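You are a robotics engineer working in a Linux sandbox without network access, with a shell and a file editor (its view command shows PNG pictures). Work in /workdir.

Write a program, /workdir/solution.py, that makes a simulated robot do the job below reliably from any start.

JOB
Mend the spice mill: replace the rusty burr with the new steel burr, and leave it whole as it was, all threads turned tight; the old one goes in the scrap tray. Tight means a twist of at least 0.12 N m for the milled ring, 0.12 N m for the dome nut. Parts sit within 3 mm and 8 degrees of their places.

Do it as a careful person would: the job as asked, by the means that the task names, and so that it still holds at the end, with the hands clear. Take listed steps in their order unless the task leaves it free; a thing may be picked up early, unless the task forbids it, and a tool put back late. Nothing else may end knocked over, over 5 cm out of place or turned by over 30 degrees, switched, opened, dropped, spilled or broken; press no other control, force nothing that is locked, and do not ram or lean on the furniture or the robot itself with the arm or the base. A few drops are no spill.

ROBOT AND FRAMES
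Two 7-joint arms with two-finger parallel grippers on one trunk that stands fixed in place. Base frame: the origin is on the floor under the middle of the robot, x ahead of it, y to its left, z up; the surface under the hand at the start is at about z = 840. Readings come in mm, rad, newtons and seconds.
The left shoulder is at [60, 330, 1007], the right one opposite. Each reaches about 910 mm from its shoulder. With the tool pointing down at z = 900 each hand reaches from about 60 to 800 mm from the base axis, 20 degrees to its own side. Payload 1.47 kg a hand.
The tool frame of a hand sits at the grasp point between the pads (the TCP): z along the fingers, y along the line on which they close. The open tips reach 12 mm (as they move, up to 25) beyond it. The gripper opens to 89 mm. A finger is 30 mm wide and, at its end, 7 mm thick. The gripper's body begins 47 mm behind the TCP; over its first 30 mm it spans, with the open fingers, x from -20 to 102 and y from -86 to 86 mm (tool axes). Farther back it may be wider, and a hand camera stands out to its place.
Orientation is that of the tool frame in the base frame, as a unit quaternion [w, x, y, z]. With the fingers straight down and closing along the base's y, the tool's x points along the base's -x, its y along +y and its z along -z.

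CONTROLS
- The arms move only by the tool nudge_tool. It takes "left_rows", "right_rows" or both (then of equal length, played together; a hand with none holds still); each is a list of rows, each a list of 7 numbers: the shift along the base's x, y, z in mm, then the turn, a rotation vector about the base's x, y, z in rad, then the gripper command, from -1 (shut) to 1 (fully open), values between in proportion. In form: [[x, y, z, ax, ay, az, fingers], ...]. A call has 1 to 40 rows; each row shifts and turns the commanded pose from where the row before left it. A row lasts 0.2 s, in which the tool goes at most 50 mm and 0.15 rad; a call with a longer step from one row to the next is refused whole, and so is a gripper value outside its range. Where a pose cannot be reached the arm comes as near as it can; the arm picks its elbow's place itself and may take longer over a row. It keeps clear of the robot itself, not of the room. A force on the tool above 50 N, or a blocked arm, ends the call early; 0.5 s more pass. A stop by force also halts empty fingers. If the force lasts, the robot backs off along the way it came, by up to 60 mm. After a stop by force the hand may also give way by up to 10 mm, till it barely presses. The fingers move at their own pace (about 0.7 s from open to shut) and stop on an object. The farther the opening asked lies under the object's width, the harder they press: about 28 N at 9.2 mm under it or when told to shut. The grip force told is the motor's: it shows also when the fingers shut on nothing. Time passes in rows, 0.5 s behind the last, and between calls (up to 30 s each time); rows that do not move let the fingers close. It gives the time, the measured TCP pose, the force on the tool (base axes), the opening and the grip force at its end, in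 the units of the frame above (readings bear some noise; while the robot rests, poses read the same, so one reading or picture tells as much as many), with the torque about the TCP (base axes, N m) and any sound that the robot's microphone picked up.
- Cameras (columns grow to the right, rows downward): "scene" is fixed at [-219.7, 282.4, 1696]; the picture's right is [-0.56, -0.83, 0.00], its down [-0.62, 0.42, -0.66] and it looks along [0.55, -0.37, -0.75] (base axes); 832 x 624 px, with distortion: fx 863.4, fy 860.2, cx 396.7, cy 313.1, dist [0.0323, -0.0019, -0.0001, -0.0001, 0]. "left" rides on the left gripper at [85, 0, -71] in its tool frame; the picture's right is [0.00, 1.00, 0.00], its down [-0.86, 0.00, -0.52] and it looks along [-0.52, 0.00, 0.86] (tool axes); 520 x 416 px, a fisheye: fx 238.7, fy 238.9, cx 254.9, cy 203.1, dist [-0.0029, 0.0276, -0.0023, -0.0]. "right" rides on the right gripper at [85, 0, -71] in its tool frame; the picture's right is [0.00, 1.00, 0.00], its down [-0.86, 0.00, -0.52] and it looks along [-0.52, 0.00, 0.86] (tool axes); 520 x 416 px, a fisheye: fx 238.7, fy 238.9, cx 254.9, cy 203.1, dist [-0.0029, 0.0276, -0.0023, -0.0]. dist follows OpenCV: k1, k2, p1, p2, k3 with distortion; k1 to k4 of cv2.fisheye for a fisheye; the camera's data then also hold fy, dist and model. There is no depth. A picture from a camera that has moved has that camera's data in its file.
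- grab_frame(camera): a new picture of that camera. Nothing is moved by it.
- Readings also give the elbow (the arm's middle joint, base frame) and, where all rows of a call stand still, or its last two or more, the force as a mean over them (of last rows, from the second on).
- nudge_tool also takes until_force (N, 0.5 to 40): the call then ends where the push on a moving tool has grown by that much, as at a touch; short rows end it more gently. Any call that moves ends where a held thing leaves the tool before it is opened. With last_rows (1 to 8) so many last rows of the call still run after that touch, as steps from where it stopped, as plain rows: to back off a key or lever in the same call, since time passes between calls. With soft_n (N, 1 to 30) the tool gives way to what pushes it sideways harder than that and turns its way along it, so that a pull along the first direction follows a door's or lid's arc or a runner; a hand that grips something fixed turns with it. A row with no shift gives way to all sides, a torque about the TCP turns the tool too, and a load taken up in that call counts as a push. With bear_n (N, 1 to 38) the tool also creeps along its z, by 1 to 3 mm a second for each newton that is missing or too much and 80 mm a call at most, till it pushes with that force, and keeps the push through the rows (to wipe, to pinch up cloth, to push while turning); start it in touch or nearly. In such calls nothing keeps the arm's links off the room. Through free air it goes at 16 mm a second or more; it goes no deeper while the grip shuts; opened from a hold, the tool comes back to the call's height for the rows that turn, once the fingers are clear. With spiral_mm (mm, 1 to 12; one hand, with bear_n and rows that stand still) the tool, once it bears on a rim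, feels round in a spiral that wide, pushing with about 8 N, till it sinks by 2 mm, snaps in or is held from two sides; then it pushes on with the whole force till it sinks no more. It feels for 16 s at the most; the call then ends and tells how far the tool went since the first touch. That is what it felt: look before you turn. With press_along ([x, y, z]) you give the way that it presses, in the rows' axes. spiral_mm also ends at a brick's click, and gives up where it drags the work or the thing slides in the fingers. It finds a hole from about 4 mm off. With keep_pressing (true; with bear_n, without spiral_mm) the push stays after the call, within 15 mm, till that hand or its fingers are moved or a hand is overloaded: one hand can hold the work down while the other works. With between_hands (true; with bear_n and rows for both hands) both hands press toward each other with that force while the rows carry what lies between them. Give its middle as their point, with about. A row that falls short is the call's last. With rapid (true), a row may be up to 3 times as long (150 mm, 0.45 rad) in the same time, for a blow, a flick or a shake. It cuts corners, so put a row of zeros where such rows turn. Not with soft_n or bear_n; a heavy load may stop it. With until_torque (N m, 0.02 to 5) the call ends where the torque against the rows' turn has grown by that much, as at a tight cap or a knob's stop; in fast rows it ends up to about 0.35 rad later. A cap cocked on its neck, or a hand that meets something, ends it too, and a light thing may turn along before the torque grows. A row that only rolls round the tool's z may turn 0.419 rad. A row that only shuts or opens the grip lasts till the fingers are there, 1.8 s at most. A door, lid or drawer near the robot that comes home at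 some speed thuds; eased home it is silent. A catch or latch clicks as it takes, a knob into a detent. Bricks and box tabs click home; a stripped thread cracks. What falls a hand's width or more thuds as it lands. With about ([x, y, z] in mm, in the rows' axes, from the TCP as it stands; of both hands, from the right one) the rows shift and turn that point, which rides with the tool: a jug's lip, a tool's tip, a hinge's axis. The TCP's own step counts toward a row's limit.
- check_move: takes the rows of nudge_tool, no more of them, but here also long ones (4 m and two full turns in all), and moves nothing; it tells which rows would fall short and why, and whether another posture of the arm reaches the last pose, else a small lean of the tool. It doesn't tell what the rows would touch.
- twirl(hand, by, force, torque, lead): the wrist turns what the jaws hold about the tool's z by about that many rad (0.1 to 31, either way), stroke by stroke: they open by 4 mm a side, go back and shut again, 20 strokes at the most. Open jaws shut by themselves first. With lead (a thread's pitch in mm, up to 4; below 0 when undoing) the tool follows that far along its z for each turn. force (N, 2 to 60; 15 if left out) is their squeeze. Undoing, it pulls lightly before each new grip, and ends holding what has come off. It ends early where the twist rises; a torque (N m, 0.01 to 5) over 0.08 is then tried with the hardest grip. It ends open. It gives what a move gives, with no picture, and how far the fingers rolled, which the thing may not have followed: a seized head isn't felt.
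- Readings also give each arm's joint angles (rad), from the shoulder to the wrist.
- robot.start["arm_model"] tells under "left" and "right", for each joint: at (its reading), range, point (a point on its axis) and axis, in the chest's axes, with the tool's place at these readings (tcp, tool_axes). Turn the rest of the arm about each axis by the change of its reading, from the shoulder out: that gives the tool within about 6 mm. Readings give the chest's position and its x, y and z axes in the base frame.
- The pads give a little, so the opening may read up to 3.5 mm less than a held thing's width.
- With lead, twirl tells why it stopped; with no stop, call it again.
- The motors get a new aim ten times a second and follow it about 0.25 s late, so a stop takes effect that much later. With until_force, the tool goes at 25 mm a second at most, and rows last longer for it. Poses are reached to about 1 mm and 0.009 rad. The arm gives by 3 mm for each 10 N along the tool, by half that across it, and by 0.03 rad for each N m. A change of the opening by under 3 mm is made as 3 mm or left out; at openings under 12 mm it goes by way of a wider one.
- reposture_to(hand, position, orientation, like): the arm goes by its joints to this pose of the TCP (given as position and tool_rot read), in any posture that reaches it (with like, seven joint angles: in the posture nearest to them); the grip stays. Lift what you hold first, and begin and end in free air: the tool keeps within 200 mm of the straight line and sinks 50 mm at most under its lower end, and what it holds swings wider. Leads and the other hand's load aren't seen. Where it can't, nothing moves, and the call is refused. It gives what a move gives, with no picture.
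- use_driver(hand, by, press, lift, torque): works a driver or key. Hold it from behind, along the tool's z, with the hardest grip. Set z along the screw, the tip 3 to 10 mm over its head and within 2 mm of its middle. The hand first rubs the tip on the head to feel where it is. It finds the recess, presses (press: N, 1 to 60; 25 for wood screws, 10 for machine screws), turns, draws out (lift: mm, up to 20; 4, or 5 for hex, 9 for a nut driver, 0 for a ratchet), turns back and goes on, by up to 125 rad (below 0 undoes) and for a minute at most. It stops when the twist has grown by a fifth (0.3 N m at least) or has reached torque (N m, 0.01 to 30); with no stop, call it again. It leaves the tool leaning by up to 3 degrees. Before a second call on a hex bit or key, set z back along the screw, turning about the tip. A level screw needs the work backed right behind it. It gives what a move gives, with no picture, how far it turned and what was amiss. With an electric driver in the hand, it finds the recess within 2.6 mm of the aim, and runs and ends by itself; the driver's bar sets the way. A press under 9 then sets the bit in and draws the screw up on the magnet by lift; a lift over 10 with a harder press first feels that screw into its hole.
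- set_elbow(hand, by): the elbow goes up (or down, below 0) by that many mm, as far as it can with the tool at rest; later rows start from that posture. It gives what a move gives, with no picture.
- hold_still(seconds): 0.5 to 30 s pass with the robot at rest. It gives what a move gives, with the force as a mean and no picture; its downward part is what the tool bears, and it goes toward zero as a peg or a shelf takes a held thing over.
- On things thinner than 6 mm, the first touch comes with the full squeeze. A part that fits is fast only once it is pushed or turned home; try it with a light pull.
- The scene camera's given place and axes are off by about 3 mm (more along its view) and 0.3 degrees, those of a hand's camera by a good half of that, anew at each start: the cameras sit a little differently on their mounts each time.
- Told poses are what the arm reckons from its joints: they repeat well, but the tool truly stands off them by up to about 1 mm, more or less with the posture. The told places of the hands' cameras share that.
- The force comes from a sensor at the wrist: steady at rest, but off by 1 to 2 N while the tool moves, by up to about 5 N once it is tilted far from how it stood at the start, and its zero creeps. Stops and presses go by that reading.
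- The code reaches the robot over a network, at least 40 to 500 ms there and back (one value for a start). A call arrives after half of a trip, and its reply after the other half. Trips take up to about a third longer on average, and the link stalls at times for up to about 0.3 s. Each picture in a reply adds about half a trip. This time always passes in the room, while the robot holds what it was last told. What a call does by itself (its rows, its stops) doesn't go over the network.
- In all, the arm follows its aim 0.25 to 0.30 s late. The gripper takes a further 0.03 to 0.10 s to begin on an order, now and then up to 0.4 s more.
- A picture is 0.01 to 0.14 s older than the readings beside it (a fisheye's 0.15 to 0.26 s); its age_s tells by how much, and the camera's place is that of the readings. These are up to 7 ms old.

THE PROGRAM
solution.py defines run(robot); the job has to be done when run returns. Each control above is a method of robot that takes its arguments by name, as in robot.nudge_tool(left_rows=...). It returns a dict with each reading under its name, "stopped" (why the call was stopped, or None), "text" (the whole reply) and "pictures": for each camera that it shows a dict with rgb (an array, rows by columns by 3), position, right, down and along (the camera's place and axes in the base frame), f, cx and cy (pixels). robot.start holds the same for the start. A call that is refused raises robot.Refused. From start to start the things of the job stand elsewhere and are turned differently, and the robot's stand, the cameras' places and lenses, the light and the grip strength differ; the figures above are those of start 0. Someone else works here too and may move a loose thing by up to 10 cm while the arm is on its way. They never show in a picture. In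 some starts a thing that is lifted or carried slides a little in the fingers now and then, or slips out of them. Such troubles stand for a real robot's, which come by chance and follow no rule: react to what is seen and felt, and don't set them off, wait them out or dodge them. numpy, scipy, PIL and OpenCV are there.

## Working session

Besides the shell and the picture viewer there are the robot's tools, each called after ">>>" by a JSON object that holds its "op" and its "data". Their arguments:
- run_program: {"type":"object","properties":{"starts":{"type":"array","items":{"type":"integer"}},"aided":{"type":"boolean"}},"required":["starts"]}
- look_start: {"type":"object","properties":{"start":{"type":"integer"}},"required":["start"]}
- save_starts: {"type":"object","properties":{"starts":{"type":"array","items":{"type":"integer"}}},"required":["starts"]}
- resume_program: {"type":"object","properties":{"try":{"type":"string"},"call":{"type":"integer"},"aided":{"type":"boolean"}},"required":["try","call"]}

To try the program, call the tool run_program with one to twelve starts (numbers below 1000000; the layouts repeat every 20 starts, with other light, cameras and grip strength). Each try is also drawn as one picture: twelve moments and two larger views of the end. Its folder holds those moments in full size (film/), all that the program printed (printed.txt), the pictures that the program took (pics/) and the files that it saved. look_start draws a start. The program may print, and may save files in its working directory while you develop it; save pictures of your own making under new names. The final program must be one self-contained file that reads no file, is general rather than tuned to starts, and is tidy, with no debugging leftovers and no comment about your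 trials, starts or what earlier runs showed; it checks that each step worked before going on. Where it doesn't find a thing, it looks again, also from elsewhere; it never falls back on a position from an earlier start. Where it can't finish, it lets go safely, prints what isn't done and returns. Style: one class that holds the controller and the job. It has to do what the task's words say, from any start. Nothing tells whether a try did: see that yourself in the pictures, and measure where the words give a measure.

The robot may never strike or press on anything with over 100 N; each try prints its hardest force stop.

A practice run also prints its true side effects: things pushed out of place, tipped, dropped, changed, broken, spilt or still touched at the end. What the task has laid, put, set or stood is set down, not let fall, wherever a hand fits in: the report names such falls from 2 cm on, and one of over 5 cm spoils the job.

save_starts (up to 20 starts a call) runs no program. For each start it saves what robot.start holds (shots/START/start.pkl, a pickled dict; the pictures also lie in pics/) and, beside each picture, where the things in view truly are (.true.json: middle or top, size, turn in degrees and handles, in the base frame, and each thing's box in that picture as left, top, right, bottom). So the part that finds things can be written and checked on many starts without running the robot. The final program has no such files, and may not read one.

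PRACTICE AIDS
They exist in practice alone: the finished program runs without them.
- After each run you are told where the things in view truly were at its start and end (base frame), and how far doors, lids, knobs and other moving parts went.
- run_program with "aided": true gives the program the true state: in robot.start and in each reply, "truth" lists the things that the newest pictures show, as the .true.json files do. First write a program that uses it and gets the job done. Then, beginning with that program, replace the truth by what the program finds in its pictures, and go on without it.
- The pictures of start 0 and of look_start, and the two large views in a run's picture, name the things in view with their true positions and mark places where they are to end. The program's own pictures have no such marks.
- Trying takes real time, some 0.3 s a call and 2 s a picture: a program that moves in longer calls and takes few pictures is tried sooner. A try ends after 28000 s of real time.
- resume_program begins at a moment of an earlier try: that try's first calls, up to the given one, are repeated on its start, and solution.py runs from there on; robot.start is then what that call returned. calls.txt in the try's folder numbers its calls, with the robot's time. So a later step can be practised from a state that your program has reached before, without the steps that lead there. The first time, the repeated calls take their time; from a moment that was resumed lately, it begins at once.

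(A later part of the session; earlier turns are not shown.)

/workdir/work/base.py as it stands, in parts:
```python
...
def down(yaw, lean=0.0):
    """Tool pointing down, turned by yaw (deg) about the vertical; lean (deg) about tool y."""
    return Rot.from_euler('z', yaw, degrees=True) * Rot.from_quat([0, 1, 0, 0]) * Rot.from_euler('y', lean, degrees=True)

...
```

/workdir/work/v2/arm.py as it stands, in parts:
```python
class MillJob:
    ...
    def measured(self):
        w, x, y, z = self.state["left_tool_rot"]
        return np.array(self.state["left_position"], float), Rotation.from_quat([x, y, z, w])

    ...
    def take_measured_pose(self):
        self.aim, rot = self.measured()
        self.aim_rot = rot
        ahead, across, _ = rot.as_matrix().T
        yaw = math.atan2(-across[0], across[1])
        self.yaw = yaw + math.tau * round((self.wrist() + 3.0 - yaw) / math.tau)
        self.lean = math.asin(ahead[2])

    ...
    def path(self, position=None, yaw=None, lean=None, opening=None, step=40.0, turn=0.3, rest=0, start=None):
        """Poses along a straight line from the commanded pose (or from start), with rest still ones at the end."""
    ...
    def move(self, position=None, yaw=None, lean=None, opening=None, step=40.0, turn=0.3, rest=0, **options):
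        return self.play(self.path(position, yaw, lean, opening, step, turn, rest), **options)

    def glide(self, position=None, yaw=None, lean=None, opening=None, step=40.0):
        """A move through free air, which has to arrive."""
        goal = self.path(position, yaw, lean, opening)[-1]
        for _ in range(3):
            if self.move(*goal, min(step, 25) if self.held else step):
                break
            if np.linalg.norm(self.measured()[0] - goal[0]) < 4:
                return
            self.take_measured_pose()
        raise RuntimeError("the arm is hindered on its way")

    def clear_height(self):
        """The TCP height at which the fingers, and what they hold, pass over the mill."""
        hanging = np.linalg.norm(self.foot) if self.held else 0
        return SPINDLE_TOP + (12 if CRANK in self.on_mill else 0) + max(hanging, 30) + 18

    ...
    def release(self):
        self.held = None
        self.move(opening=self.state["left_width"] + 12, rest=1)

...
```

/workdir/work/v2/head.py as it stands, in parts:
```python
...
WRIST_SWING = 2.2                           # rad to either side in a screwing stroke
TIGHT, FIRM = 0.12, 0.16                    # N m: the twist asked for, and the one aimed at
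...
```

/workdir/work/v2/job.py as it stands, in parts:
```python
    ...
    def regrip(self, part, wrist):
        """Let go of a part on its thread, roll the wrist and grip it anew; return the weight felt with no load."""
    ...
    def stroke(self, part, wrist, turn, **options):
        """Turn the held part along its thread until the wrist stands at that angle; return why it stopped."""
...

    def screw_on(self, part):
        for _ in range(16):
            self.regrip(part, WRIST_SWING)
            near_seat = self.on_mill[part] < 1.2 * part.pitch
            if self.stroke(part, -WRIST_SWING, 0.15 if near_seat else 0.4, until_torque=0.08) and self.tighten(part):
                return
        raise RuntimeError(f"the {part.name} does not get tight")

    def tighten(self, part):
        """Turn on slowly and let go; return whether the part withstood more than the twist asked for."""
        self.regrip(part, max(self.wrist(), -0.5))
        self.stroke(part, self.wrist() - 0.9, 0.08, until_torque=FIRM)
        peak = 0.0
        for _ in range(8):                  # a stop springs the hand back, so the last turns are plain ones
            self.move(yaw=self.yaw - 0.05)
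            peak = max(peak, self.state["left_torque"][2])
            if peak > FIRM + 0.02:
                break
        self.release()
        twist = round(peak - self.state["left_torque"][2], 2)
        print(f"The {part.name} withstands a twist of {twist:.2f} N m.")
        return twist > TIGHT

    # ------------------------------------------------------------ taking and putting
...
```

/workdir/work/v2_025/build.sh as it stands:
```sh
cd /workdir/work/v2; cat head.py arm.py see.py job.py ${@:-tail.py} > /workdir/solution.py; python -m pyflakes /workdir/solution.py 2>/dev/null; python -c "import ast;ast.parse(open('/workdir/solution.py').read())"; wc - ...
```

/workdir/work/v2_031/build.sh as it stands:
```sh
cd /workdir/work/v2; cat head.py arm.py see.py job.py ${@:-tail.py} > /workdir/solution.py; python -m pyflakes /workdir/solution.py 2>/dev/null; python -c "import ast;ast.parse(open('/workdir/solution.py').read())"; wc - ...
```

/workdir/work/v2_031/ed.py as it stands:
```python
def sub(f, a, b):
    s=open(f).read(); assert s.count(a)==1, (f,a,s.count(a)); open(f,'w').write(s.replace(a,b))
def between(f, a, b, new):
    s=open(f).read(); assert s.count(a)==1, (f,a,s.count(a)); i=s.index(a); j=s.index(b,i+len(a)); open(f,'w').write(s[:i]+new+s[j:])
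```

```bash
cd /workdir/runs; python ../work/v2/summ.py 040; for d in 040_*; do echo $d; grep -h "## calibrate" $d/log.txt | sed 's/TRUE.*shift/shift/' | cut -c1-170; done; for d in 040_start53 040_start41; do echo $d; grep -B3 -A3 RESYNC $d/log.txt | cut -c1-220; done
```

```text
040_start41 tight ['0.02/8', '0.20/1', '0.16/8'] Fmax (7.1, '59', 'stroke<unscrew') False: tighten
040_start50 tight ['0.25/1', '0.20/3'] Fmax (6.5, '147', 'on_thread<unscrew') inspect misses 1; False: grip
040_start53 tight ['0.24/2', '0.16/8'] Fmax (4.7, '342', 'on_thread<start_thread') inspect misses 1
040_start54 tight ['0.32/1', '0.18/8'] Fmax (5.0, '421', 'stroke<screw_on') 
040_start56 tight ['0.25/1', '0.13/8', '0.17/8'] Fmax (5.0, '336', 'on_thread<start_thread') inspect misses 1; False: tighten
040_start59 tight ['0.31/1', '0.19/8'] Fmax (9.5, '147', 'on_thread<unscrew') 
040_start41
   ## calibrate_height pic S(0.69 [ 370.3 -182.3  910. ] h90.8 t0) -> None axis [ 370.3 -182.3] shift [ 0.   0.  -0.1]
   ## calibrate S(0.70 [ 368.6 -178.1  910. ] h90.0 t0) -> None axis [ 369.4 -180.2] shift [-2.1  0.9 -0.1]
   ## calibrate S(0.74 [ 369.3 -180.4  910. ] h90.8 t0) -> None axis [ 370. -180.] shift [-2.6  0.1 -0.1]
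040_start50
   ## calibrate_height pic S(0.66 [420.1 -82.1 910. ] h90.8 t0) -> None axis [420.1 -82.1] shift [0.  0.  2.1]
   ## calibrate S(0.70 [421.6 -77.6 910. ] h90.0 t0) -> None axis [421.  -80.2] shift [-2.6 -0.5  2.1]
   ## calibrate S(0.73 [421.1 -80.3 910. ] h90.0 t0) -> None axis [420.2 -80.1] shift [-2.7  0.3  2.1]
040_start53
   ## calibrate_height pic S(0.63 [368.5 -29.7 910. ] h91.5 t0) -> None axis [368.5 -29.7] shift [-0.  -0.   4.9]
   ## calibrate S(0.70 [369.  -26.9 910. ] h90.0 t0) -> None axis [368.9 -29. ] shift [-2.1 -0.   4.9]
   ## calibrate S(0.73 [369.  -28.8 910. ] h90.0 t0) -> None axis [370.1 -29.6] shift [-1.3 -1.1  4.9]
040_start54
   ## calibrate_height pic S(0.66 [ 369.6 -179.9  910. ] h90.8 t0) -> None axis [ 369.6 -179.9] shift [ 0.  -0.  -1.6]
   ## calibrate S(0.71 [ 367.1 -179.9  910. ] h87.8 t0) -> None axis [ 368.4 -179.6] shift [ 0.4  1.3 -1.6]
   ## calibrate S(0.73 [ 368.1 -180.2  910. ] h90.0 t0) -> None axis [ 370.5 -179.2] shift [-0.7 -1.1 -1.6]
040_start56
   ## calibrate_height pic S(0.67 [371.1 -82.9 910. ] h90.0 t0) -> None axis [371.1 -82.9] shift [ 0.  -0.   1.7]
   ## calibrate S(0.70 [369.7 -77.8 910. ] h90.0 t0) -> None axis [370.3 -80.6] shift [-2.7  0.6  1.7]
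   ## calibrate S(0.74 [370.8 -80.6 910. ] h90.0 t0) -> None axis [369.6 -80.4] shift [-3.   1.9  1.7]
040_start59
   ## calibrate_height pic S(0.68 [ 371.2 -179.8  910. ] h90.0 t0) -> None axis [ 371.2 -179.8] shift [-0.  -0.   0.4]
   ## calibrate S(0.71 [ 370.5 -177.9  910. ] h90.0 t0) -> None axis [ 370.9 -178.9] shift [-1.   0.4  0.4]
   ## calibrate S(0.73 [ 370.6 -178.9  910. ] h90.0 t0) -> None axis [ 369.9 -179.6] shift [-0.4  1.   0.4]
040_start53
74 140.7 lift_off<unscrew p 369.9 -29.2 1043.6 F -0.3 0.2 -0.4 tz -0.01 w 21.6 q 0.42 2.21 
   ## lift_off -> True axis [370.1 -29.6] TRUE [370, -30] y11 t0 z1013 
75 141.7 rise<travel p 369.5 -29.1 1071.6 F -0.3 0.2 -0.5 tz -0.02 w 21.6 q 0.42 2.21 
   ## RESYNC [-0.6  0.5  4.6]
76 142.5 rise<travel p 370.9 -30.0 1067.3 F -0.4 0.2 -0.2 tz -0.01 w 21.6 q 0.42 2.21 
77 145.5 travel<set_down p 369.2 260.6 1066.7 F -0.2 0.1 -0.4 tz -0.01 w 21.6 q 0.3 1.62 
78 147.5 travel<set_down p 369.6 261.1 898.6 F -0.2 0.2 0.0 tz 0.0 w 21.6 q 0.28 1.6 
040_start41
78 165.7 rise<travel p 367.0 -181.3 1069.0 F -0.1 0.0 -0.6 tz 0.01 w 21.6 q 1.35 2.04 
79 168.7 travel<set_down p 446.2 58.8 1068.8 F 0.0 0.0 -0.5 tz 0.02 w 21.6 q 1.22 1.75 
80 170.9 travel<set_down p 446.3 58.4 901.8 F 0.2 0.2 -0.3 tz 0.02 w 21.6 q 1.16 1.69 
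   ## RESYNC [-3.1 -1.4  2.8]
81 171.9 travel<set_down p 449.5 60.2 898.9 F -0.1 0.1 -0.1 tz 0.04 w 21.6 q 1.15 1.67 
82 173.5 set_down<park p 450.3 59.5 880.9 F 0.2 0.1 -0.6 tz 0.02 w 21.6 q 1.24 1.64 
83 175.9 set_down<park p 449.7 59.5 869.2 F 0.4 0.1 0.3 tz 0.02 w 21.6 q 1.23 1.62 stopped in row 8: FORCE
```

```bash
cd /workdir/runs; grep -n "tighten" 040_start56/log.txt | cut -c1-200 | tail -42; echo; grep -n "tighten" 040_start41/log.txt | cut -c1-200 | tail -14
```

```text
433:362 773.3 regrip<tighten p 369.3 -80.2 1002.2 F -0.6 0.7 0.1 tz 0.0 w 42.4 q 0.55 -0.47 
435:364 776.2 stroke<tighten p 369.5 -80.2 1002.4 F -0.7 0.6 0.0 tz -0.2 w 31.2 q 0.54 -0.56 stopped in row 3: the torque grew by the amount asked
436:365 777.4 tighten<screw_on p 369.5 -80.1 1002.4 F -1.0 0.7 -0.1 tz 0.25 w 31.2 q 0.54 -0.59 
437:366 778.9 release<tighten p 369.5 -80.1 1002.4 F -0.7 0.8 -0.2 tz 0.0 w 43.2 q 0.54 -0.6 
438:   ## tighten milled ring -> True axis [369.5 -80.3] TRUE [370, -80] y150 t0 z976 
534:448 972.6 regrip<tighten p 369.6 -80.7 1024.8 F -0.7 0.9 -0.1 tz 0.0 w 32.4 q 0.47 -0.48 
536:450 975.7 stroke<tighten p 369.4 -80.7 1024.8 F -0.6 0.8 0.1 tz -0.1 w 21.2 q 0.46 -0.62 stopped in row 3: the torque grew by the amount asked
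537:451 976.8 tighten<screw_on p 369.4 -80.6 1024.8 F -0.5 0.9 0.0 tz 0.12 w 21.6 q 0.46 -0.67 
538:452 977.8 tighten<screw_on p 369.4 -80.6 1024.8 F -1.0 0.9 0.3 tz 0.11 w 21.6 q 0.46 -0.72 
539:453 979.1 tighten<screw_on p 369.4 -80.6 1024.8 F -0.6 0.9 0.1 tz 0.13 w 21.6 q 0.45 -0.77 
540:454 980.2 tighten<screw_on p 369.4 -80.6 1024.8 F -0.9 1.0 0.0 tz 0.09 w 21.6 q 0.45 -0.82 
541:455 981.4 tighten<screw_on p 369.4 -80.6 1024.8 F -0.7 0.7 -0.2 tz 0.09 w 21.6 q 0.45 -0.87 
542:456 982.5 tighten<screw_on p 369.5 -80.6 1024.8 F -0.6 0.8 0.0 tz 0.1 w 21.2 q 0.45 -0.92 
543:457 983.7 tighten<screw_on p 369.5 -80.5 1024.8 F -0.9 0.8 -0.2 tz 0.12 w 21.2 q 0.44 -0.96 
544:458 984.8 tighten<screw_on p 369.5 -80.5 1024.8 F -0.6 0.9 -0.2 tz 0.13 w 21.2 q 0.44 -1.02 
545:459 986.3 release<tighten p 369.5 -80.5 1024.8 F -0.6 1.0 -0.1 tz 0.01 w 33.6 q 0.44 -1.02 
546:   ## tighten dome nut -> False axis [369.5 -80.5] TRUE [370, -80] y146 t0 z998 
550:463 994.8 regrip<tighten p 369.4 -79.6 1024.8 F -0.8 0.7 -0.2 tz 0.0 w 32.4 q 0.61 2.15 
552:465 997.8 stroke<tighten p 369.5 -80.1 1024.8 F -0.3 -0.2 0.0 tz -0.06 w 21.2 q 0.6 2.1 stopped in row 3: the torque grew by the amount asked
553:466 999.0 tighten<screw_on p 369.6 -80.0 1024.7 F -0.6 0.5 0.0 tz 0.17 w 21.2 q 0.6 2.06 
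554:467 1000.1 tighten<screw_on p 369.6 -80.0 1024.7 F -0.6 0.9 -0.3 tz 0.17 w 21.6 q 0.6 2.01 
555:468 1001.2 tighten<screw_on p 369.7 -79.9 1024.7 F -0.7 0.5 -0.1 tz 0.15 w 21.6 q 0.6 1.96 
556:469 1002.3 tighten<screw_on p 369.8 -79.9 1024.7 F -0.2 0.5 0.0 tz 0.13 w 21.6 q 0.59 1.91 
557:470 1003.4 tighten<screw_on p 369.9 -79.9 1024.7 F -0.8 0.8 0.0 tz 0.1 w 21.6 q 0.59 1.85 
558:471 1004.5 tighten<screw_on p 369.9 -79.8 1024.7 F -0.7 0.6 -0.2 tz 0.09 w 21.6 q 0.59 1.81 
559:472 1005.6 tighten<screw_on p 370.2 -79.8 1024.8 F -0.8 0.5 -0.2 tz 0.06 w 21.2 q 0.59 1.75 
560:473 1006.7 tighten<screw_on p 370.2 -79.8 1024.8 F -0.6 0.7 -0.1 tz 0.08 w 21.2 q 0.58 1.71 
561:474 1008.2 release<tighten p 370.2 -79.8 1024.8 F -0.7 0.8 -0.2 tz 0.0 w 33.2 q 0.58 1.71 
562:   ## tighten dome nut -> True axis [369.5 -80.5] TRUE [370, -80] y144 t0 z998 

447:376 770.5 release<tighten p 369.4 -180.6 1002.6 F -0.2 -0.8 -0.2 tz 0.0 w 43.2 q 0.95 1.8 
448:   ## tighten milled ring -> True axis [ 369.8 -180.1] TRUE [370, -180] y76 t0 z976 
537:452 947.2 regrip<tighten p 369.8 -180.9 1025.3 F -0.2 -0.7 -0.8 tz 0.0 w 32.5 q 0.69 -0.55 
539:454 950.5 stroke<tighten p 369.6 -180.8 1025.3 F 0.4 -1.0 -0.9 tz -0.11 w 21.2 q 0.67 -0.73 stopped in row 4: the torque grew by the amount asked
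540:455 951.5 tighten<screw_on p 369.6 -180.8 1025.3 F 0.2 -1.1 -0.8 tz 0.14 w 21.2 q 0.67 -0.77 
541:456 952.6 tighten<screw_on p 369.5 -180.8 1025.3 F -0.3 -0.8 -0.6 tz 0.15 w 21.2 q 0.66 -0.82 
542:457 953.6 tighten<screw_on p 369.6 -180.7 1025.3 F -0.3 -1.1 -0.6 tz 0.16 w 21.2 q 0.66 -0.87 
543:458 954.6 tighten<screw_on p 369.5 -180.7 1025.3 F -0.7 -0.2 -0.9 tz 0.12 w 21.6 q 0.65 -0.92 
544:459 955.6 tighten<screw_on p 369.5 -180.6 1025.3 F -0.4 -0.6 -0.6 tz 0.16 w 21.6 q 0.65 -0.96 
545:460 956.6 tighten<screw_on p 369.5 -180.6 1025.3 F 0.1 -1.2 -0.9 tz 0.14 w 21.6 q 0.64 -1.01 
546:461 957.6 tighten<screw_on p 369.5 -180.5 1025.3 F -0.9 -0.1 -0.5 tz 0.13 w 21.6 q 0.64 -1.06 
547:462 958.8 tighten<screw_on p 369.4 -180.6 1025.4 F 0.0 -0.8 -0.9 tz 0.15 w 21.6 q 0.63 -1.11 
548:463 960.2 release<tighten p 369.4 -180.6 1025.4 F -0.0 -0.8 -0.8 tz 0.01 w 33.2 q 0.63 -1.11 
549:   ## tighten dome nut -> True axis [ 369.8 -180.3] TRUE [370, -180] y77 t0 z998 
```

```bash
cd /workdir/work/v2; cat > e.py <<'E'
from ed import *
between('arm.py','''    def glide(self''','''    def clear_height''','''    def glide(self, position=None, yaw=None, lean=None, opening=None, step=40.0):
        """A move through free air, which has to arrive; a small miss is made good."""
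        goal = self.path(position, yaw, lean, opening)[-1]
        for _ in range(3):
            stopped = self.move(*goal, min(step, 25) if self.held else step)
            miss = np.linalg.norm(self.measured()[0] - goal[0])
            if stopped or miss < 2.7:
                break
            self.take_measured_pose()
        if stopped or miss > 6:
            raise RuntimeError("the arm is hindered on its way")

''')
between('job.py','''    def screw_on(self''','''    def tighten''','''    def screw_on(self, part):
        """Screw the part down. The fingers slide on it at a twist that differs from grip to grip: try several."""
        twists = []
        for _ in range(18):
            self.regrip(part, WRIST_SWING)
            near_seat = self.on_mill[part] < 1.2 * part.pitch
            if self.stroke(part, -WRIST_SWING, 0.15 if near_seat else 0.4, until_torque=0.08):
                twists.append(self.tighten(part))
                if twists[-1] >= FIRM or sum(twist > TIGHT for twist in twists) > 2:
                    break
        if max(twists, default=0) <= TIGHT:
            raise RuntimeError(f"the {part.name} does not get tight")
        self.release()
        print(f"The {part.name} withstands a twist of {max(twists):.2f} N m.")

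''')
sub('job.py','''"""Turn on slowly and let go; return whether the part withstood more than the twist asked for."""''','''"""Turn on slowly and let go; return the twist that the part withstood."""''')
sub('job.py','''        twist = round(peak - self.state["left_torque"][2], 2)
        print(f"The {part.name} withstands a twist of {twist:.2f} N m.")
        return twist > TIGHT
''','''        return round(peak - self.state["left_torque"][2], 2)
''')
E
python e.py; grep -n "def screw_on" -A32 job.py
```

```text
271:    def screw_on(self, part):
272-        """Screw the part down. The fingers slide on it at a twist that differs from grip to grip: try several."""
273-        twists = []
274-        for _ in range(18):
275-            self.regrip(part, WRIST_SWING)
276-            near_seat = self.on_mill[part] < 1.2 * part.pitch
277-            if self.stroke(part, -WRIST_SWING, 0.15 if near_seat else 0.4, until_torque=0.08):
278-                twists.append(self.tighten(part))
279-                if twists[-1] >= FIRM or sum(twist > TIGHT for twist in twists) > 2:
280-                    break
281-        if max(twists, default=0) <= TIGHT:
282-            raise RuntimeError(f"the {part.name} does not get tight")
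283-        self.release()
284-        print(f"The {part.name} withstands a twist of {max(twists):.2f} N m.")
285-
286-    def tighten(self, part):
287-        """Turn on slowly and let go; return the twist that the part withstood."""
288-        self.regrip(part, max(self.wrist(), -0.5))
289-        self.stroke(part, self.wrist() - 0.9, 0.08, until_torque=FIRM)
290-        peak = 0.0
291-        for _ in range(8):                  # a stop springs the hand back, so the last turns are plain ones
292-            self.move(yaw=self.yaw - 0.05)
293-            peak = max(peak, self.state["left_torque"][2])
294-            if peak > FIRM + 0.02:
295-                break
296-        self.release()
297-        return round(peak - self.state["left_torque"][2], 2)
298-
299-    # ------------------------------------------------------------ taking and putting
300-    def grip_yaws(self, part, sight):
301-        """Keyed parts are taken across their bar, round ones from any side."""
302-        if part.period:
303-            yaw = self.heading_of(sight.rot) % math.pi
```

```bash
cd /workdir/work/v2; cat > e.py <<'E'
from ed import *
sub('job.py','''                    break
        if max(twists, default=0) <= TIGHT:
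            raise RuntimeError(f"the {part.name} does not get tight")
        self.release()
        print(f"The {part.name} withstands a twist of {max(twists):.2f} N m.")
''','''                    print(f"The {part.name} withstands a twist of {max(twists):.2f} N m.")
                    return
        raise RuntimeError(f"the {part.name} does not get tight")
''')
E
python e.py; sh build.sh; awk 'length>120{print FILENAME": "FNR}' /workdir/solution.py; tail -5 /workdir/solution.py; cp /workdir/solution.py /workdir/work/solution_041.py
```

```text
1038 /workdir/solution.py
        self.withdraw()


def run(robot):
    MillJob(robot).run()
```

>>> {"op": "run_program", "data": {"starts": [70,71,72,73,74,75,76,77,78,79]}}

```text
start 70: the program ran to its end; ended at 889 s after 455 calls; force stops 0; side effects: none; picture: runs/041_start70/film.png
truly, at the start (base frame, mm): new steel burr middle [331.0, 52.0, 854.0], turned 102.0 degrees; brass spacer middle [420.0, -80.0, 950.0], turned -90.0 degrees; mill hopper middle [420.0, -80.0, 943.0], turned -90.0 degrees; mill crank middle [420.0, -112.0, 1002.0], turned -90.0 degrees; milled ring middle [420.0, -80.0, 981.0], turned -90.0 degrees; dome nut middle [420.0, -80.0, 1007.0], turned -90.0 degrees; rusty burr middle [420.0, -80.0, 924.0], turned -90.0 degrees; scrap top [470.0, 90.0, 844.0], turned -90.0 degrees; scrap tray middle [470.0, 90.0, 851.0], turned -90.0 degrees; spice mill base middle [420.0, -80.0, 923.0], turned -90.0 degrees; spice mill leaflet middle [370.0, -375.0, 840.0], turned -90.0 degrees; walnut middle [652.0, 52.0, 857.0], turned -166.0 degrees; walnut middle [680.0, 104.0, 857.0], turned 86.0 degrees; nut bowl middle [680.0, 70.0, 859.0], turned 90.0 degrees
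truly, at the end (base frame, mm): new steel burr middle [420.0, -81.0, 924.0], turned 102.0 degrees; brass spacer middle [420.0, -81.0, 950.0], turned -89.0 degrees; mill hopper middle [420.0, -80.0, 943.0], turned -90.0 degrees; mill crank middle [422.0, -113.0, 1002.0], turned -88.0 degrees; milled ring middle [420.0, -80.0, 981.0], turned -94.0 degrees; dome nut middle [420.0, -80.0, 1007.0], turned 134.0 degrees; rusty burr middle [470.0, 90.0, 858.0], turned -90.0 degrees; scrap top [470.0, 90.0, 844.0], turned -90.0 degrees; spice mill base middle [420.0, -80.0, 923.0], turned -90.0 degrees; scrap tray middle [470.0, 90.0, 851.0], turned -90.0 degrees; walnut middle [652.0, 52.0, 857.0], turned -166.0 degrees; nut bowl middle [680.0, 70.0, 859.0], turned 90.0 degrees; walnut middle [680.0, 104.0, 857.0], turned 86.0 degrees; walnut middle [695.0, 62.0, 859.0], turned -31.0 degrees; spice mill leaflet middle [370.0, -375.0, 840.0], turned -90.0 degrees
The milled ring withstands a twist of 0.24 N m.
The dome nut withstands a twist of 0.18 N m.
The mill is whole again with the steel burr; the rusty burr is in the scrap tray.

start 71: the program ran to its end; ended at 959 s after 444 calls; force stops 0; side effects: none; picture: runs/041_start71/film.png
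truly, at the start (base frame, mm): new steel burr middle [310.0, 32.0, 854.0], turned -99.0 degrees; brass spacer middle [370.0, -80.0, 950.0], turned -90.0 degrees; mill hopper middle [370.0, -80.0, 943.0], turned -90.0 degrees; mill crank middle [370.0, -112.0, 1002.0], turned -90.0 degrees; milled ring middle [370.0, -80.0, 981.0], turned -90.0 degrees; dome nut middle [370.0, -80.0, 1007.0], turned -90.0 degrees; rusty burr middle [370.0, -80.0, 924.0], turned -90.0 degrees; scrap top [420.0, 90.0, 844.0], turned -90.0 degrees; scrap tray middle [420.0, 90.0, 851.0], turned -90.0 degrees; spice mill base middle [370.0, -80.0, 923.0], turned -90.0 degrees; walnut middle [602.0, 52.0, 857.0], turned -166.0 degrees; walnut middle [630.0, 104.0, 857.0], turned 86.0 degrees; nut bowl middle [630.0, 70.0, 859.0], turned 90.0 degrees; walnut middle [645.0, 62.0, 859.0], turned -31.0 degrees; orange half middle [600.0, 335.0, 871.0], turned 90.0 degrees
truly, at the end (base frame, mm): new steel burr middle [369.0, -80.0, 924.0], turned -102.0 degrees; brass spacer middle [370.0, -81.0, 950.0], turned -90.0 degrees; mill hopper middle [369.0, -80.0, 943.0], turned -90.0 degrees; mill crank middle [371.0, -112.0, 1002.0], turned -89.0 degrees; milled ring middle [370.0, -80.0, 981.0], turned 158.0 degrees; dome nut middle [370.0, -80.0, 1007.0], turned 146.0 degrees; rusty burr middle [419.0, 89.0, 858.0], turned -90.0 degrees; scrap top [420.0, 90.0, 844.0], turned -90.0 degrees; spice mill base middle [370.0, -80.0, 923.0], turned -90.0 degrees; scrap tray middle [420.0, 90.0, 851.0], turned -90.0 degrees; walnut middle [602.0, 52.0, 857.0], turned -166.0 degrees; nut bowl middle [630.0, 70.0, 859.0], turned 90.0 degrees; walnut middle [630.0, 104.0, 857.0], turned 86.0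 degrees; walnut middle [645.0, 62.0, 859.0], turned -31.0 degrees; spice mill leaflet middle [319.0, -372.0, 840.0], turned -92.0 degrees
The milled ring withstands a twist of 0.18 N m.
The dome nut withstands a twist of 0.18 N m.
The mill is whole again with the steel burr; the rusty burr is in the scrap tray.

start 72: the program ran to its end; ended at 822 s after 447 calls; force stops 0; side effects: none; picture: runs/041_start72/film.png
truly, at the start (base frame, mm): new steel burr middle [265.0, -54.0, 854.0], turned 180.0 degrees; brass spacer middle [370.0, -80.0, 950.0], turned -90.0 degrees; mill hopper middle [370.0, -80.0, 943.0], turned -90.0 degrees; mill crank middle [370.0, -112.0, 1002.0], turned -90.0 degrees; milled ring middle [370.0, -80.0, 981.0], turned -90.0 degrees; dome nut middle [370.0, -80.0, 1007.0], turned -90.0 degrees; rusty burr middle [370.0, -80.0, 924.0], turned -90.0 degrees; scrap top [420.0, 90.0, 844.0], turned -90.0 degrees; spice mill base middle [370.0, -80.0, 923.0], turned -90.0 degrees; scrap tray middle [420.0, 90.0, 851.0], turned -90.0 degrees; spice mill leaflet middle [318.0, -377.0, 840.0], turned -89.0 degrees
truly, at the end (base frame, mm): new steel burr middle [370.0, -80.0, 924.0], turned 89.0 degrees; brass spacer middle [370.0, -80.0, 950.0], turned -90.0 degrees; mill hopper middle [370.0, -79.0, 943.0], turned -90.0 degrees; mill crank middle [372.0, -112.0, 1002.0], turned -87.0 degrees; milled ring middle [370.0, -80.0, 981.0], turned 156.0 degrees; dome nut middle [370.0, -80.0, 1007.0], turned 159.0 degrees; rusty burr middle [420.0, 89.0, 858.0], turned -90.0 degrees; scrap top [420.0, 90.0, 844.0], turned -90.0 degrees; spice mill base middle [370.0, -80.0, 923.0], turned -90.0 degrees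; scrap tray middle [420.0, 90.0, 851.0], turned -90.0 degrees; walnut middle [602.0, 52.0, 857.0], turned -166.0 degrees; nut bowl middle [630.0, 70.0, 859.0], turned 90.0 degrees; walnut middle [630.0, 104.0, 857.0], turned 86.0 degrees; walnut middle [645.0, 62.0, 859.0], turned -31.0 degrees; spice mill leaflet middle [318.0, -377.0, 840.0], turned -89.0 degrees
The milled ring withstands a twist of 0.37 N m.
The dome nut withstands a twist of 0.20 N m.
The mill is whole again with the steel burr; the rusty burr is in the scrap tray.

start 73: the program ran to its end; ended at 903 s after 446 calls; force stops 0; side effects: none; picture: runs/041_start73/film.png
truly, at the start (base frame, mm): new steel burr middle [291.0, 219.0, 854.0], turned -46.0 degrees; brass spacer middle [370.0, -30.0, 950.0], turned -90.0 degrees; mill hopper middle [370.0, -30.0, 943.0], turned -90.0 degrees; mill crank middle [370.0, -63.0, 1002.0], turned -90.0 degrees; milled ring middle [370.0, -30.0, 981.0], turned -90.0 degrees; dome nut middle [370.0, -30.0, 1007.0], turned -90.0 degrees; rusty burr middle [370.0, -30.0, 924.0], turned -90.0 degrees; scrap top [420.0, 140.0, 844.0], turned -90.0 degrees; spice mill base middle [370.0, -30.0, 923.0], turned -90.0 degrees; scrap tray middle [420.0, 140.0, 851.0], turned -90.0 degrees; walnut middle [602.0, 102.0, 857.0], turned -166.0 degrees; spice mill leaflet middle [320.0, -325.0, 840.0], turned -90.0 degrees; walnut middle [630.0, 153.0, 857.0], turned 86.0 degrees; nut bowl middle [630.0, 120.0, 859.0], turned 90.0 degrees; walnut middle [645.0, 111.0, 859.0], turned -31.0 degrees; orange half middle [600.0, 385.0, 871.0], turned 90.0 degrees
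truly, at the end (base frame, mm): new steel burr middle [370.0, -30.0, 924.0], turned -46.0 degrees; brass spacer middle [370.0, -30.0, 950.0], turned -90.0 degrees; mill hopper middle [371.0, -30.0, 943.0], turned -90.0 degrees; mill crank middle [372.0, -62.0, 1002.0], turned -88.0 degrees; milled ring middle [370.0, -30.0, 981.0], turned 169.0 degrees; dome nut middle [370.0, -30.0, 1007.0], turned 171.0 degrees; rusty burr middle [420.0, 140.0, 858.0], turned -90.0 degrees; scrap top [420.0, 140.0, 844.0], turned -90.0 degrees; spice mill base middle [370.0, -30.0, 923.0], turned -90.0 degrees; scrap tray middle [420.0, 140.0, 851.0], turned -90.0 degrees; walnut middle [602.0, 102.0, 857.0], turned -166.0 degrees; nut bowl middle [630.0, 120.0, 859.0], turned 90.0 degrees; walnut middle [630.0, 153.0, 857.0], turned 86.0 degrees; walnut middle [645.0, 111.0, 859.0], turned -31.0 degrees
The milled ring withstands a twist of 0.27 N m.
The dome nut withstands a twist of 0.20 N m.
The mill is whole again with the steel burr; the rusty burr is in the scrap tray.

start 74: the program ran to its end; ended at 985 s after 482 calls; force stops 0; side effects: none; picture: runs/041_start74/film.png
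truly, at the start (base frame, mm): new steel burr middle [282.0, 71.0, 854.0], turned -115.0 degrees; brass spacer middle [370.0, -180.0, 950.0], turned -90.0 degrees; mill hopper middle [370.0, -180.0, 943.0], turned -90.0 degrees; mill crank middle [370.0, -212.0, 1002.0], turned -90.0 degrees; milled ring middle [370.0, -180.0, 981.0], turned -90.0 degrees; dome nut middle [370.0, -180.0, 1007.0], turned -90.0 degrees; rusty burr middle [370.0, -180.0, 924.0], turned -90.0 degrees; scrap top [420.0, -10.0, 844.0], turned -90.0 degrees; spice mill base middle [370.0, -180.0, 923.0], turned -90.0 degrees; spice mill leaflet middle [320.0, -475.0, 840.0], turned -90.0 degrees; scrap tray middle [420.0, -10.0, 851.0], turned -90.0 degrees
truly, at the end (base frame, mm): new steel burr middle [370.0, -180.0, 924.0], turned -115.0 degrees; brass spacer middle [371.0, -180.0, 950.0], turned -82.0 degrees; mill hopper middle [370.0, -180.0, 943.0], turned -90.0 degrees; mill crank middle [371.0, -212.0, 1002.0], turned -88.0 degrees; milled ring middle [370.0, -180.0, 981.0], turned 78.0 degrees; dome nut middle [370.0, -180.0, 1007.0], turned 75.0 degrees; rusty burr middle [426.0, -8.0, 858.0], turned 171.0 degrees; scrap top [425.0, -8.0, 844.0], turned -89.0 degrees; spice mill base middle [370.0, -180.0, 923.0], turned -90.0 degrees; scrap tray middle [425.0, -8.0, 851.0], turned -89.0 degrees; walnut middle [602.0, -48.0, 857.0], turned -166.0 degrees; nut bowl middle [630.0, -30.0, 859.0], turned 90.0 degrees; walnut middle [630.0, 4.0, 857.0], turned 86.0 degrees; spice mill leaflet middle [320.0, -475.0, 840.0], turned -90.0 degrees; walnut middle [645.0, -38.0, 859.0], turned -31.0 degrees
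Taking it again, as the rusty burr slipped out of the fingers.
The milled ring withstands a twist of 0.20 N m.
The dome nut withstands a twist of 0.17 N m.
The mill is whole again with the steel burr; the rusty burr is in the scrap tray.

start 75: the program ran to its end; ended at 970 s after 450 calls; force stops 0; side effects: none; picture: runs/041_start75/film.png
truly, at the start (base frame, mm): new steel burr middle [315.0, 139.0, 854.0], turned 39.0 degrees; brass spacer middle [370.0, -130.0, 950.0], turned -90.0 degrees; mill hopper middle [370.0, -130.0, 943.0], turned -90.0 degrees; mill crank middle [370.0, -162.0, 1002.0], turned -90.0 degrees; milled ring middle [370.0, -130.0, 981.0], turned -90.0 degrees; dome nut middle [370.0, -130.0, 1007.0], turned -90.0 degrees; rusty burr middle [370.0, -130.0, 924.0], turned -90.0 degrees; scrap top [420.0, 40.0, 844.0], turned -90.0 degrees; spice mill base middle [370.0, -130.0, 923.0], turned -90.0 degrees; scrap tray middle [420.0, 40.0, 851.0], turned -90.0 degrees; spice mill leaflet middle [320.0, -425.0, 840.0], turned -90.0 degrees
truly, at the end (base frame, mm): new steel burr middle [370.0, -131.0, 924.0], turned 38.0 degrees; brass spacer middle [370.0, -131.0, 950.0], turned -90.0 degrees; mill hopper middle [370.0, -130.0, 943.0], turned -90.0 degrees; mill crank middle [372.0, -162.0, 1002.0], turned -86.0 degrees; milled ring middle [370.0, -130.0, 981.0], turned 116.0 degrees; dome nut middle [370.0, -130.0, 1007.0], turned 135.0 degrees; rusty burr middle [419.0, 39.0, 858.0], turned -90.0 degrees; scrap top [420.0, 40.0, 844.0], turned -90.0 degrees; spice mill base middle [370.0, -130.0, 923.0], turned -90.0 degrees; scrap tray middle [420.0, 40.0, 851.0], turned -90.0 degrees;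 walnut middle [602.0, 2.0, 857.0], turned -166.0 degrees; nut bowl middle [630.0, 20.0, 859.0], turned 90.0 degrees; walnut middle [630.0, 54.0, 857.0], turned 86.0 degrees; walnut middle [645.0, 12.0, 859.0], turned -31.0 degrees; spice mill leaflet middle [320.0, -425.0, 840.0], turned -90.0 degrees
The milled ring withstands a twist of 0.29 N m.
The dome nut withstands a twist of 0.20 N m.
The mill is whole again with the steel burr; the rusty burr is in the scrap tray.

start 76: the program ran to its end; ended at 970 s after 455 calls; force stops 0; side effects: none; picture: runs/041_start76/film.png
truly, at the start (base frame, mm): new steel burr middle [389.0, -198.0, 855.0], turned -144.0 degrees; brass spacer middle [370.0, -80.0, 950.0], turned -90.0 degrees; mill hopper middle [370.0, -80.0, 943.0], turned -90.0 degrees; mill crank middle [370.0, -112.0, 1002.0], turned -90.0 degrees; milled ring middle [370.0, -80.0, 981.0], turned -90.0 degrees; dome nut middle [370.0, -80.0, 1007.0], turned -90.0 degrees; rusty burr middle [370.0, -80.0, 924.0], turned -90.0 degrees; scrap top [420.0, 90.0, 844.0], turned -90.0 degrees; spice mill base middle [370.0, -80.0, 923.0], turned -90.0 degrees; scrap tray middle [420.0, 90.0, 851.0], turned -90.0 degrees; spice mill leaflet middle [320.0, -375.0, 840.0], turned -90.0 degrees; walnut middle [602.0, 52.0, 857.0], turned -166.0 degrees; nut bowl middle [630.0, 70.0, 859.0], turned 90.0 degrees; walnut middle [630.0, 104.0, 857.0], turned 86.0 degrees; walnut middle [645.0, 62.0, 859.0], turned -31.0 degrees
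truly, at the end (base frame, mm): new steel burr middle [371.0, -80.0, 924.0], turned 125.0 degrees; brass spacer middle [371.0, -80.0, 950.0], turned -90.0 degrees; mill hopper middle [371.0, -80.0, 943.0], turned -90.0 degrees; mill crank middle [372.0, -112.0, 1002.0], turned -87.0 degrees; milled ring middle [370.0, -80.0, 981.0], turned 152.0 degrees; dome nut middle [370.0, -80.0, 1007.0], turned 146.0 degrees; rusty burr middle [418.0, 89.0, 858.0], turned -90.0 degrees; scrap top [420.0, 90.0, 844.0], turned -90.0 degrees; spice mill base middle [370.0, -80.0, 923.0], turned -90.0 degrees; scrap tray middle [420.0, 90.0, 851.0], turned -90.0 degrees; walnut middle [602.0, 52.0, 857.0], turned -166.0 degrees; nut bowl middle [630.0, 70.0, 859.0], turned 90.0 degrees; walnut middle [630.0, 104.0, 857.0], turned 86.0 degrees; walnut middle [645.0, 62.0, 859.0], turned -31.0 degrees; spice mill leaflet middle [320.0, -375.0, 840.0], turned -90.0 degrees
The milled ring withstands a twist of 0.30 N m.
The dome nut withstands a twist of 0.16 N m.
The mill is whole again with the steel burr; the rusty burr is in the scrap tray.

start 77: the program ran to its end; ended at 832 s after 458 calls; force stops 0; side effects: none; picture: runs/041_start77/film.png
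truly, at the start (base frame, mm): new steel burr middle [323.0, -187.0, 855.0], turned 69.0 degrees; brass spacer middle [370.0, -80.0, 950.0], turned -90.0 degrees; mill hopper middle [370.0, -80.0, 943.0], turned -90.0 degrees; mill crank middle [370.0, -112.0, 1002.0], turned -90.0 degrees; milled ring middle [370.0, -80.0, 981.0], turned -90.0 degrees; dome nut middle [370.0, -80.0, 1007.0], turned -90.0 degrees; rusty burr middle [370.0, -80.0, 924.0], turned -90.0 degrees; scrap top [390.0, 63.0, 844.0], turned -86.0 degrees; scrap tray middle [390.0, 63.0, 851.0], turned -86.0 degrees; spice mill base middle [370.0, -80.0, 923.0], turned -90.0 degrees; spice mill leaflet middle [320.0, -375.0, 840.0], turned -90.0 degrees; walnut middle [602.0, 52.0, 857.0], turned -166.0 degrees; walnut middle [630.0, 104.0, 857.0], turned 86.0 degrees; nut bowl middle [630.0, 70.0, 859.0], turned 90.0 degrees; walnut middle [645.0, 62.0, 859.0], turned -31.0 degrees; orange half middle [600.0, 335.0, 871.0], turned 90.0 degrees
truly, at the end (base frame, mm): new steel burr middle [370.0, -80.0, 924.0], turned -21.0 degrees; brass spacer middle [370.0, -80.0, 950.0], turned -90.0 degrees; mill hopper middle [370.0, -80.0, 943.0], turned -90.0 degrees; mill crank middle [370.0, -112.0, 1002.0], turned -90.0 degrees; milled ring middle [370.0, -80.0, 981.0], turned 152.0 degrees; dome nut middle [370.0, -80.0, 1007.0], turned 143.0 degrees; rusty burr middle [389.0, 62.0, 858.0], turned -90.0 degrees; scrap top [390.0, 63.0, 844.0], turned -86.0 degrees; spice mill base middle [370.0, -80.0, 923.0], turned -90.0 degrees; scrap tray middle [390.0, 63.0, 851.0], turned -86.0 degrees; walnut middle [602.0, 52.0, 857.0], turned -166.0 degrees; nut bowl middle [630.0, 70.0, 859.0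], turned 90.0 degrees; walnut middle [630.0, 104.0, 857.0], turned 86.0 degrees; walnut middle [645.0, 62.0, 859.0], turned -31.0 degrees; spice mill leaflet middle [320.0, -375.0, 840.0], turned -90.0 degrees
The milled ring withstands a twist of 0.31 N m.
The dome nut withstands a twist of 0.21 N m.
The mill is whole again with the steel burr; the rusty burr is in the scrap tray.

start 78: the program ran to its end; ended at 514 s after 255 calls; force stops 0; side effects: none; picture: runs/041_start78/film.png
truly, at the start (base frame, mm): new steel burr middle [347.0, 45.0, 854.0], turned 140.0 degrees; brass spacer middle [470.0, 20.0, 950.0], turned -90.0 degrees; mill hopper middle [470.0, 20.0, 943.0], turned -90.0 degrees; mill crank middle [470.0, -12.0, 1002.0], turned -90.0 degrees; milled ring middle [470.0, 20.0, 981.0], turned -90.0 degrees; dome nut middle [470.0, 20.0, 1007.0], turned -90.0 degrees; rusty burr middle [470.0, 20.0, 924.0], turned -90.0 degrees; scrap top [446.0, 238.0, 844.0], turned 4.0 degrees; scrap tray middle [446.0, 238.0, 851.0], turned 4.0 degrees; spice mill base middle [470.0, 20.0, 923.0], turned -90.0 degrees; spice mill leaflet middle [420.0, -275.0, 840.0], turned -90.0 degrees; walnut middle [702.0, 152.0, 857.0], turned -166.0 degrees; walnut middle [730.0, 204.0, 857.0], turned 86.0 degrees; nut bowl middle [730.0, 170.0, 859.0], turned 90.0 degrees
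truly, at the end (base frame, mm): new steel burr middle [347.0, 45.0, 854.0], turned 140.0 degrees; brass spacer middle [470.0, 20.0, 950.0], turned -90.0 degrees; mill hopper middle [377.0, 479.0, 884.0], turned -89.0 degrees; mill crank middle [509.0, 368.0, 856.0], turned -89.0 degrees; milled ring middle [429.0, 352.0, 845.0], turned 135.0 degrees; dome nut middle [570.0, 221.0, 850.0], turned 36.0 degrees; rusty burr middle [470.0, 20.0, 924.0], turned -90.0 degrees; scrap top [446.0, 238.0, 844.0], turned 4.0 degrees; spice mill base middle [470.0, 20.0, 923.0], turned -90.0 degrees; scrap tray middle [446.0, 238.0, 851.0], turned 4.0 degrees; walnut middle [702.0, 152.0, 857.0], turned -166.0 degrees; nut bowl middle [730.0, 170.0, 859.0], turned 90.0 degrees; walnut middle [730.0, 204.0, 857.0], turned 86.0 degrees; walnut middle [745.0, 162.0, 859.0], turned -31.0 degrees
Taking it again, as the hopper slipped out of the fingers.
Stopped, as the hopper is not to be seen. Not done: take off the hopper; take off the brass spacer; put the rusty burr in the scrap tray; fit the steel burr; fit the brass spacer; fit the hopper; fit the milled ring; fit the crank; fit the dome nut.

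start 79: the program ran to its end; ended at 960 s after 505 calls; force stops 0; side effects: none; picture: runs/041_start79/film.png
truly, at the start (base frame, mm): new steel burr middle [316.0, -61.0, 854.0], turned -125.0 degrees; brass spacer middle [370.0, -180.0, 950.0], turned -90.0 degrees; mill hopper middle [370.0, -180.0, 943.0], turned -90.0 degrees; mill crank middle [370.0, -213.0, 1002.0], turned -90.0 degrees; milled ring middle [370.0, -180.0, 981.0], turned -90.0 degrees; dome nut middle [370.0, -180.0, 1007.0], turned -90.0 degrees; rusty burr middle [370.0, -180.0, 924.0], turned -90.0 degrees; scrap top [420.0, -10.0, 844.0], turned -90.0 degrees; scrap tray middle [420.0, -10.0, 851.0], turned -90.0 degrees; spice mill base middle [370.0, -180.0, 923.0], turned -90.0 degrees; walnut middle [602.0, -48.0, 857.0], turned -166.0 degrees; walnut middle [630.0, 3.0, 857.0], turned 86.0 degrees; nut bowl middle [630.0, -30.0, 859.0], turned 90.0 degrees; walnut middle [645.0, -39.0, 859.0], turned -31.0 degrees; spice mill leaflet middle [313.0, -470.0, 840.0], turned -89.0 degrees; orange half middle [600.0, 235.0, 871.0], turned 90.0 degrees
truly, at the end (base frame, mm): new steel burr middle [370.0, -180.0, 924.0], turned -124.0 degrees; brass spacer middle [370.0, -180.0, 950.0], turned -90.0 degrees; mill hopper middle [370.0, -180.0, 943.0], turned -90.0 degrees; mill crank middle [373.0, -212.0, 1002.0], turned -85.0 degrees; milled ring middle [370.0, -180.0, 981.0], turned 75.0 degrees; dome nut middle [370.0, -180.0, 1007.0], turned 6.0 degrees; rusty burr middle [420.0, -12.0, 858.0], turned -90.0 degrees; scrap top [420.0, -10.0, 844.0], turned -90.0 degrees; spice mill base middle [370.0, -180.0, 923.0], turned -90.0 degrees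; scrap tray middle [420.0, -10.0, 851.0], turned -90.0 degrees; walnut middle [602.0, -48.0, 857.0], turned -166.0 degrees; nut bowl middle [630.0, -30.0, 859.0], turned 90.0 degrees; walnut middle [630.0, 3.0, 857.0], turned 86.0 degrees; spice mill leaflet middle [313.0, -470.0, 840.0], turned -89.0 degrees; walnut middle [645.0, -39.0, 859.0], turned -31.0 degrees
Taking it again, as the dome nut slipped out of the fingers.
The milled ring withstands a twist of 0.28 N m.
Taking it again, as the crank slipped out of the fingers.
The dome nut withstands a twist of 0.19 N m.
The mill is whole again with the steel burr; the rusty burr is in the scrap tray.
```

View /workdir/runs/041_start78/film.png

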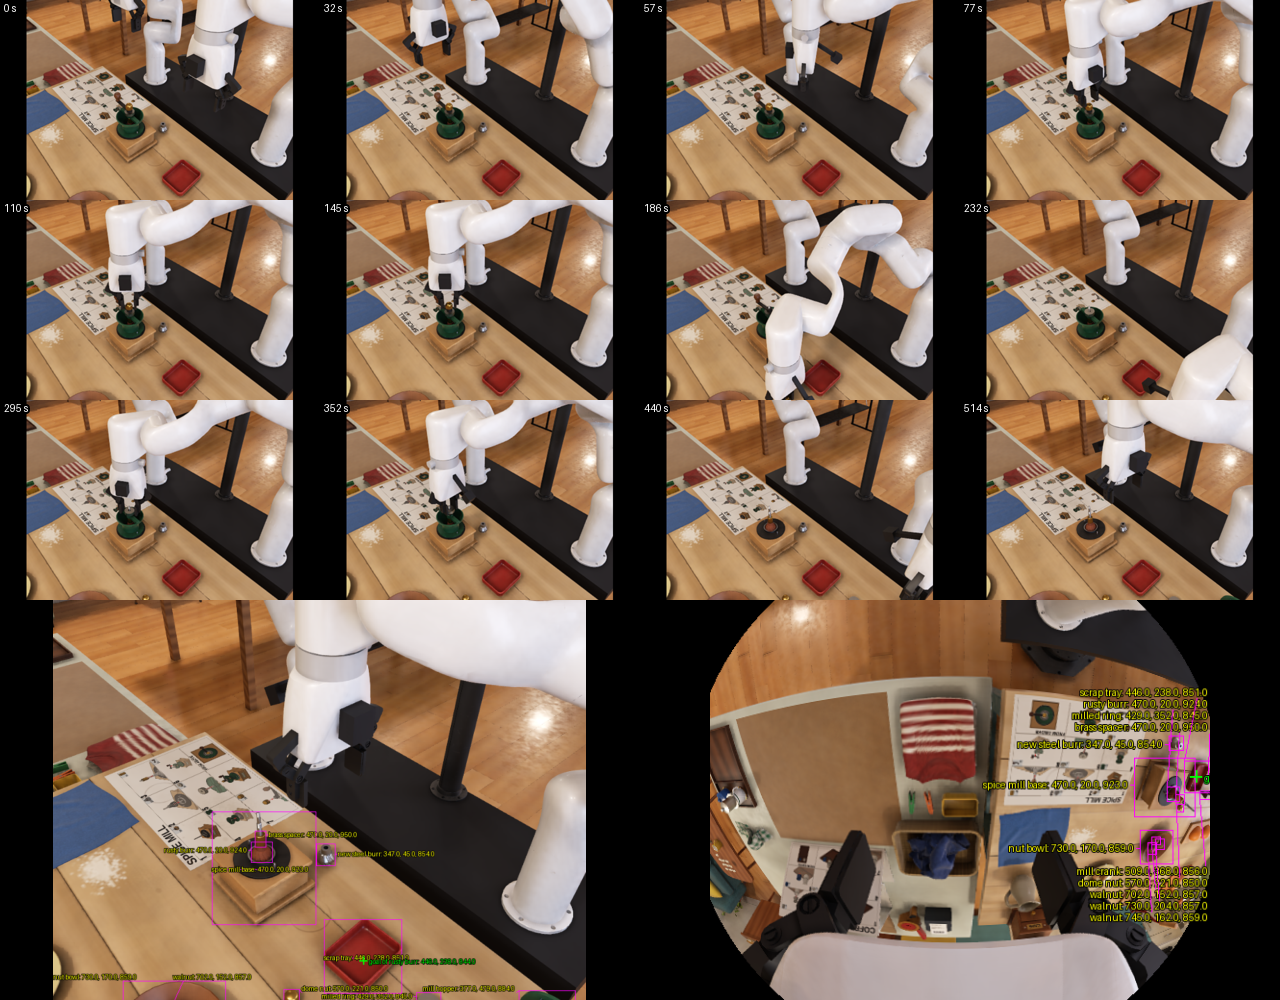

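```bash
cd /workdir/runs/041_start78; ls pics | tr '\n' ' ' | sed 's/[0-9]*_[a-z]*.json//g'; echo; sed -n 170,256p calls.txt | paste - - - - - -; ls film
```

```text
 000_left.png  000_right.png  000_scene.png  005_left.png  009_left.png  014_left.png  019_left.png  024_left.png  027_left.png  033_left.png  040_left.png  048_left.png  054_left.png  119_left.png  123_left.png  127_left.png  147_left.png  151_left.png  212_left.png  217_left.png  233_left.png  239_left.png  244_left.png  250_left.png  256_left.png  262_left.png  266_left.png  271_left.png  275_left.png  279_left.png  284_left.png  288_left.png  292_left.png 
170 366.6 s nudge_tool	171 367.9 s nudge_tool	172 369.1 s nudge_tool	173 369.4 s check_move	174 371.1 s nudge_tool	175 376.7 s nudge_tool
176 377.9 s nudge_tool	177 378.3 s grab_frame	178 380.5 s nudge_tool	179 383.1 s reposture_to	180 384.8 s nudge_tool	181 386.1 s nudge_tool
182 386.4 s grab_frame	183 388.5 s nudge_tool	184 389.5 s nudge_tool	185 390.6 s nudge_tool	186 392.2 s nudge_tool	187 393.8 s nudge_tool
188 399.0 s nudge_tool	189 400.1 s nudge_tool	190 404.5 s nudge_tool	191 405.9 s nudge_tool	192 408.1 s nudge_tool	193 409.4 s nudge_tool
194 409.7 s check_move	195 411.2 s nudge_tool	196 412.4 s nudge_tool	197 412.7 s grab_frame	198 413.6 s check_move	199 414.7 s nudge_tool
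200 416.3 s nudge_tool	201 417.6 s nudge_tool	202 417.9 s grab_frame	203 418.4 s check_move	204 420.4 s nudge_tool	205 421.6 s nudge_tool
206 422.8 s nudge_tool	207 423.1 s grab_frame	208 423.9 s check_move	209 424.9 s nudge_tool	210 426.1 s nudge_tool	211 427.2 s nudge_tool
212 428.4 s nudge_tool	213 428.7 s grab_frame	214 429.6 s check_move	215 430.6 s nudge_tool	216 431.6 s nudge_tool	217 432.6 s nudge_tool
218 433.8 s nudge_tool	219 434.1 s grab_frame	220 439.7 s check_move	221 440.9 s nudge_tool	222 443.5 s nudge_tool	223 444.7 s nudge_tool
224 445.0 s grab_frame	225 449.3 s check_move	226 452.1 s nudge_tool	227 454.2 s nudge_tool	228 454.5 s grab_frame	229 460.1 s check_move
230 463.3 s nudge_tool	231 464.6 s nudge_tool	232 464.8 s grab_frame	233 468.8 s check_move	234 470.6 s nudge_tool	235 471.9 s nudge_tool
236 472.1 s grab_frame	237 477.4 s check_move	238 479.8 s nudge_tool	239 481.0 s nudge_tool	240 481.3 s grab_frame	241 484.9 s check_move
242 486.9 s nudge_tool	243 488.1 s nudge_tool	244 488.3 s grab_frame	245 493.8 s check_move	246 496.2 s nudge_tool	247 497.4 s nudge_tool
248 497.7 s grab_frame	249 502.0 s check_move	250 503.6 s nudge_tool	251 504.9 s nudge_tool	252 505.1 s grab_frame	253 511.3 s nudge_tool
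254 512.4 s nudge_tool	255 514.3 s nudge_tool				
00_0s.png
01_32s.png
02_57s.png
03_77s.png
04_110s.png
05_145s.png
06_186s.png
07_232s.png
08_295s.png
09_352s.png
10_440s.png
11_514s.png
```

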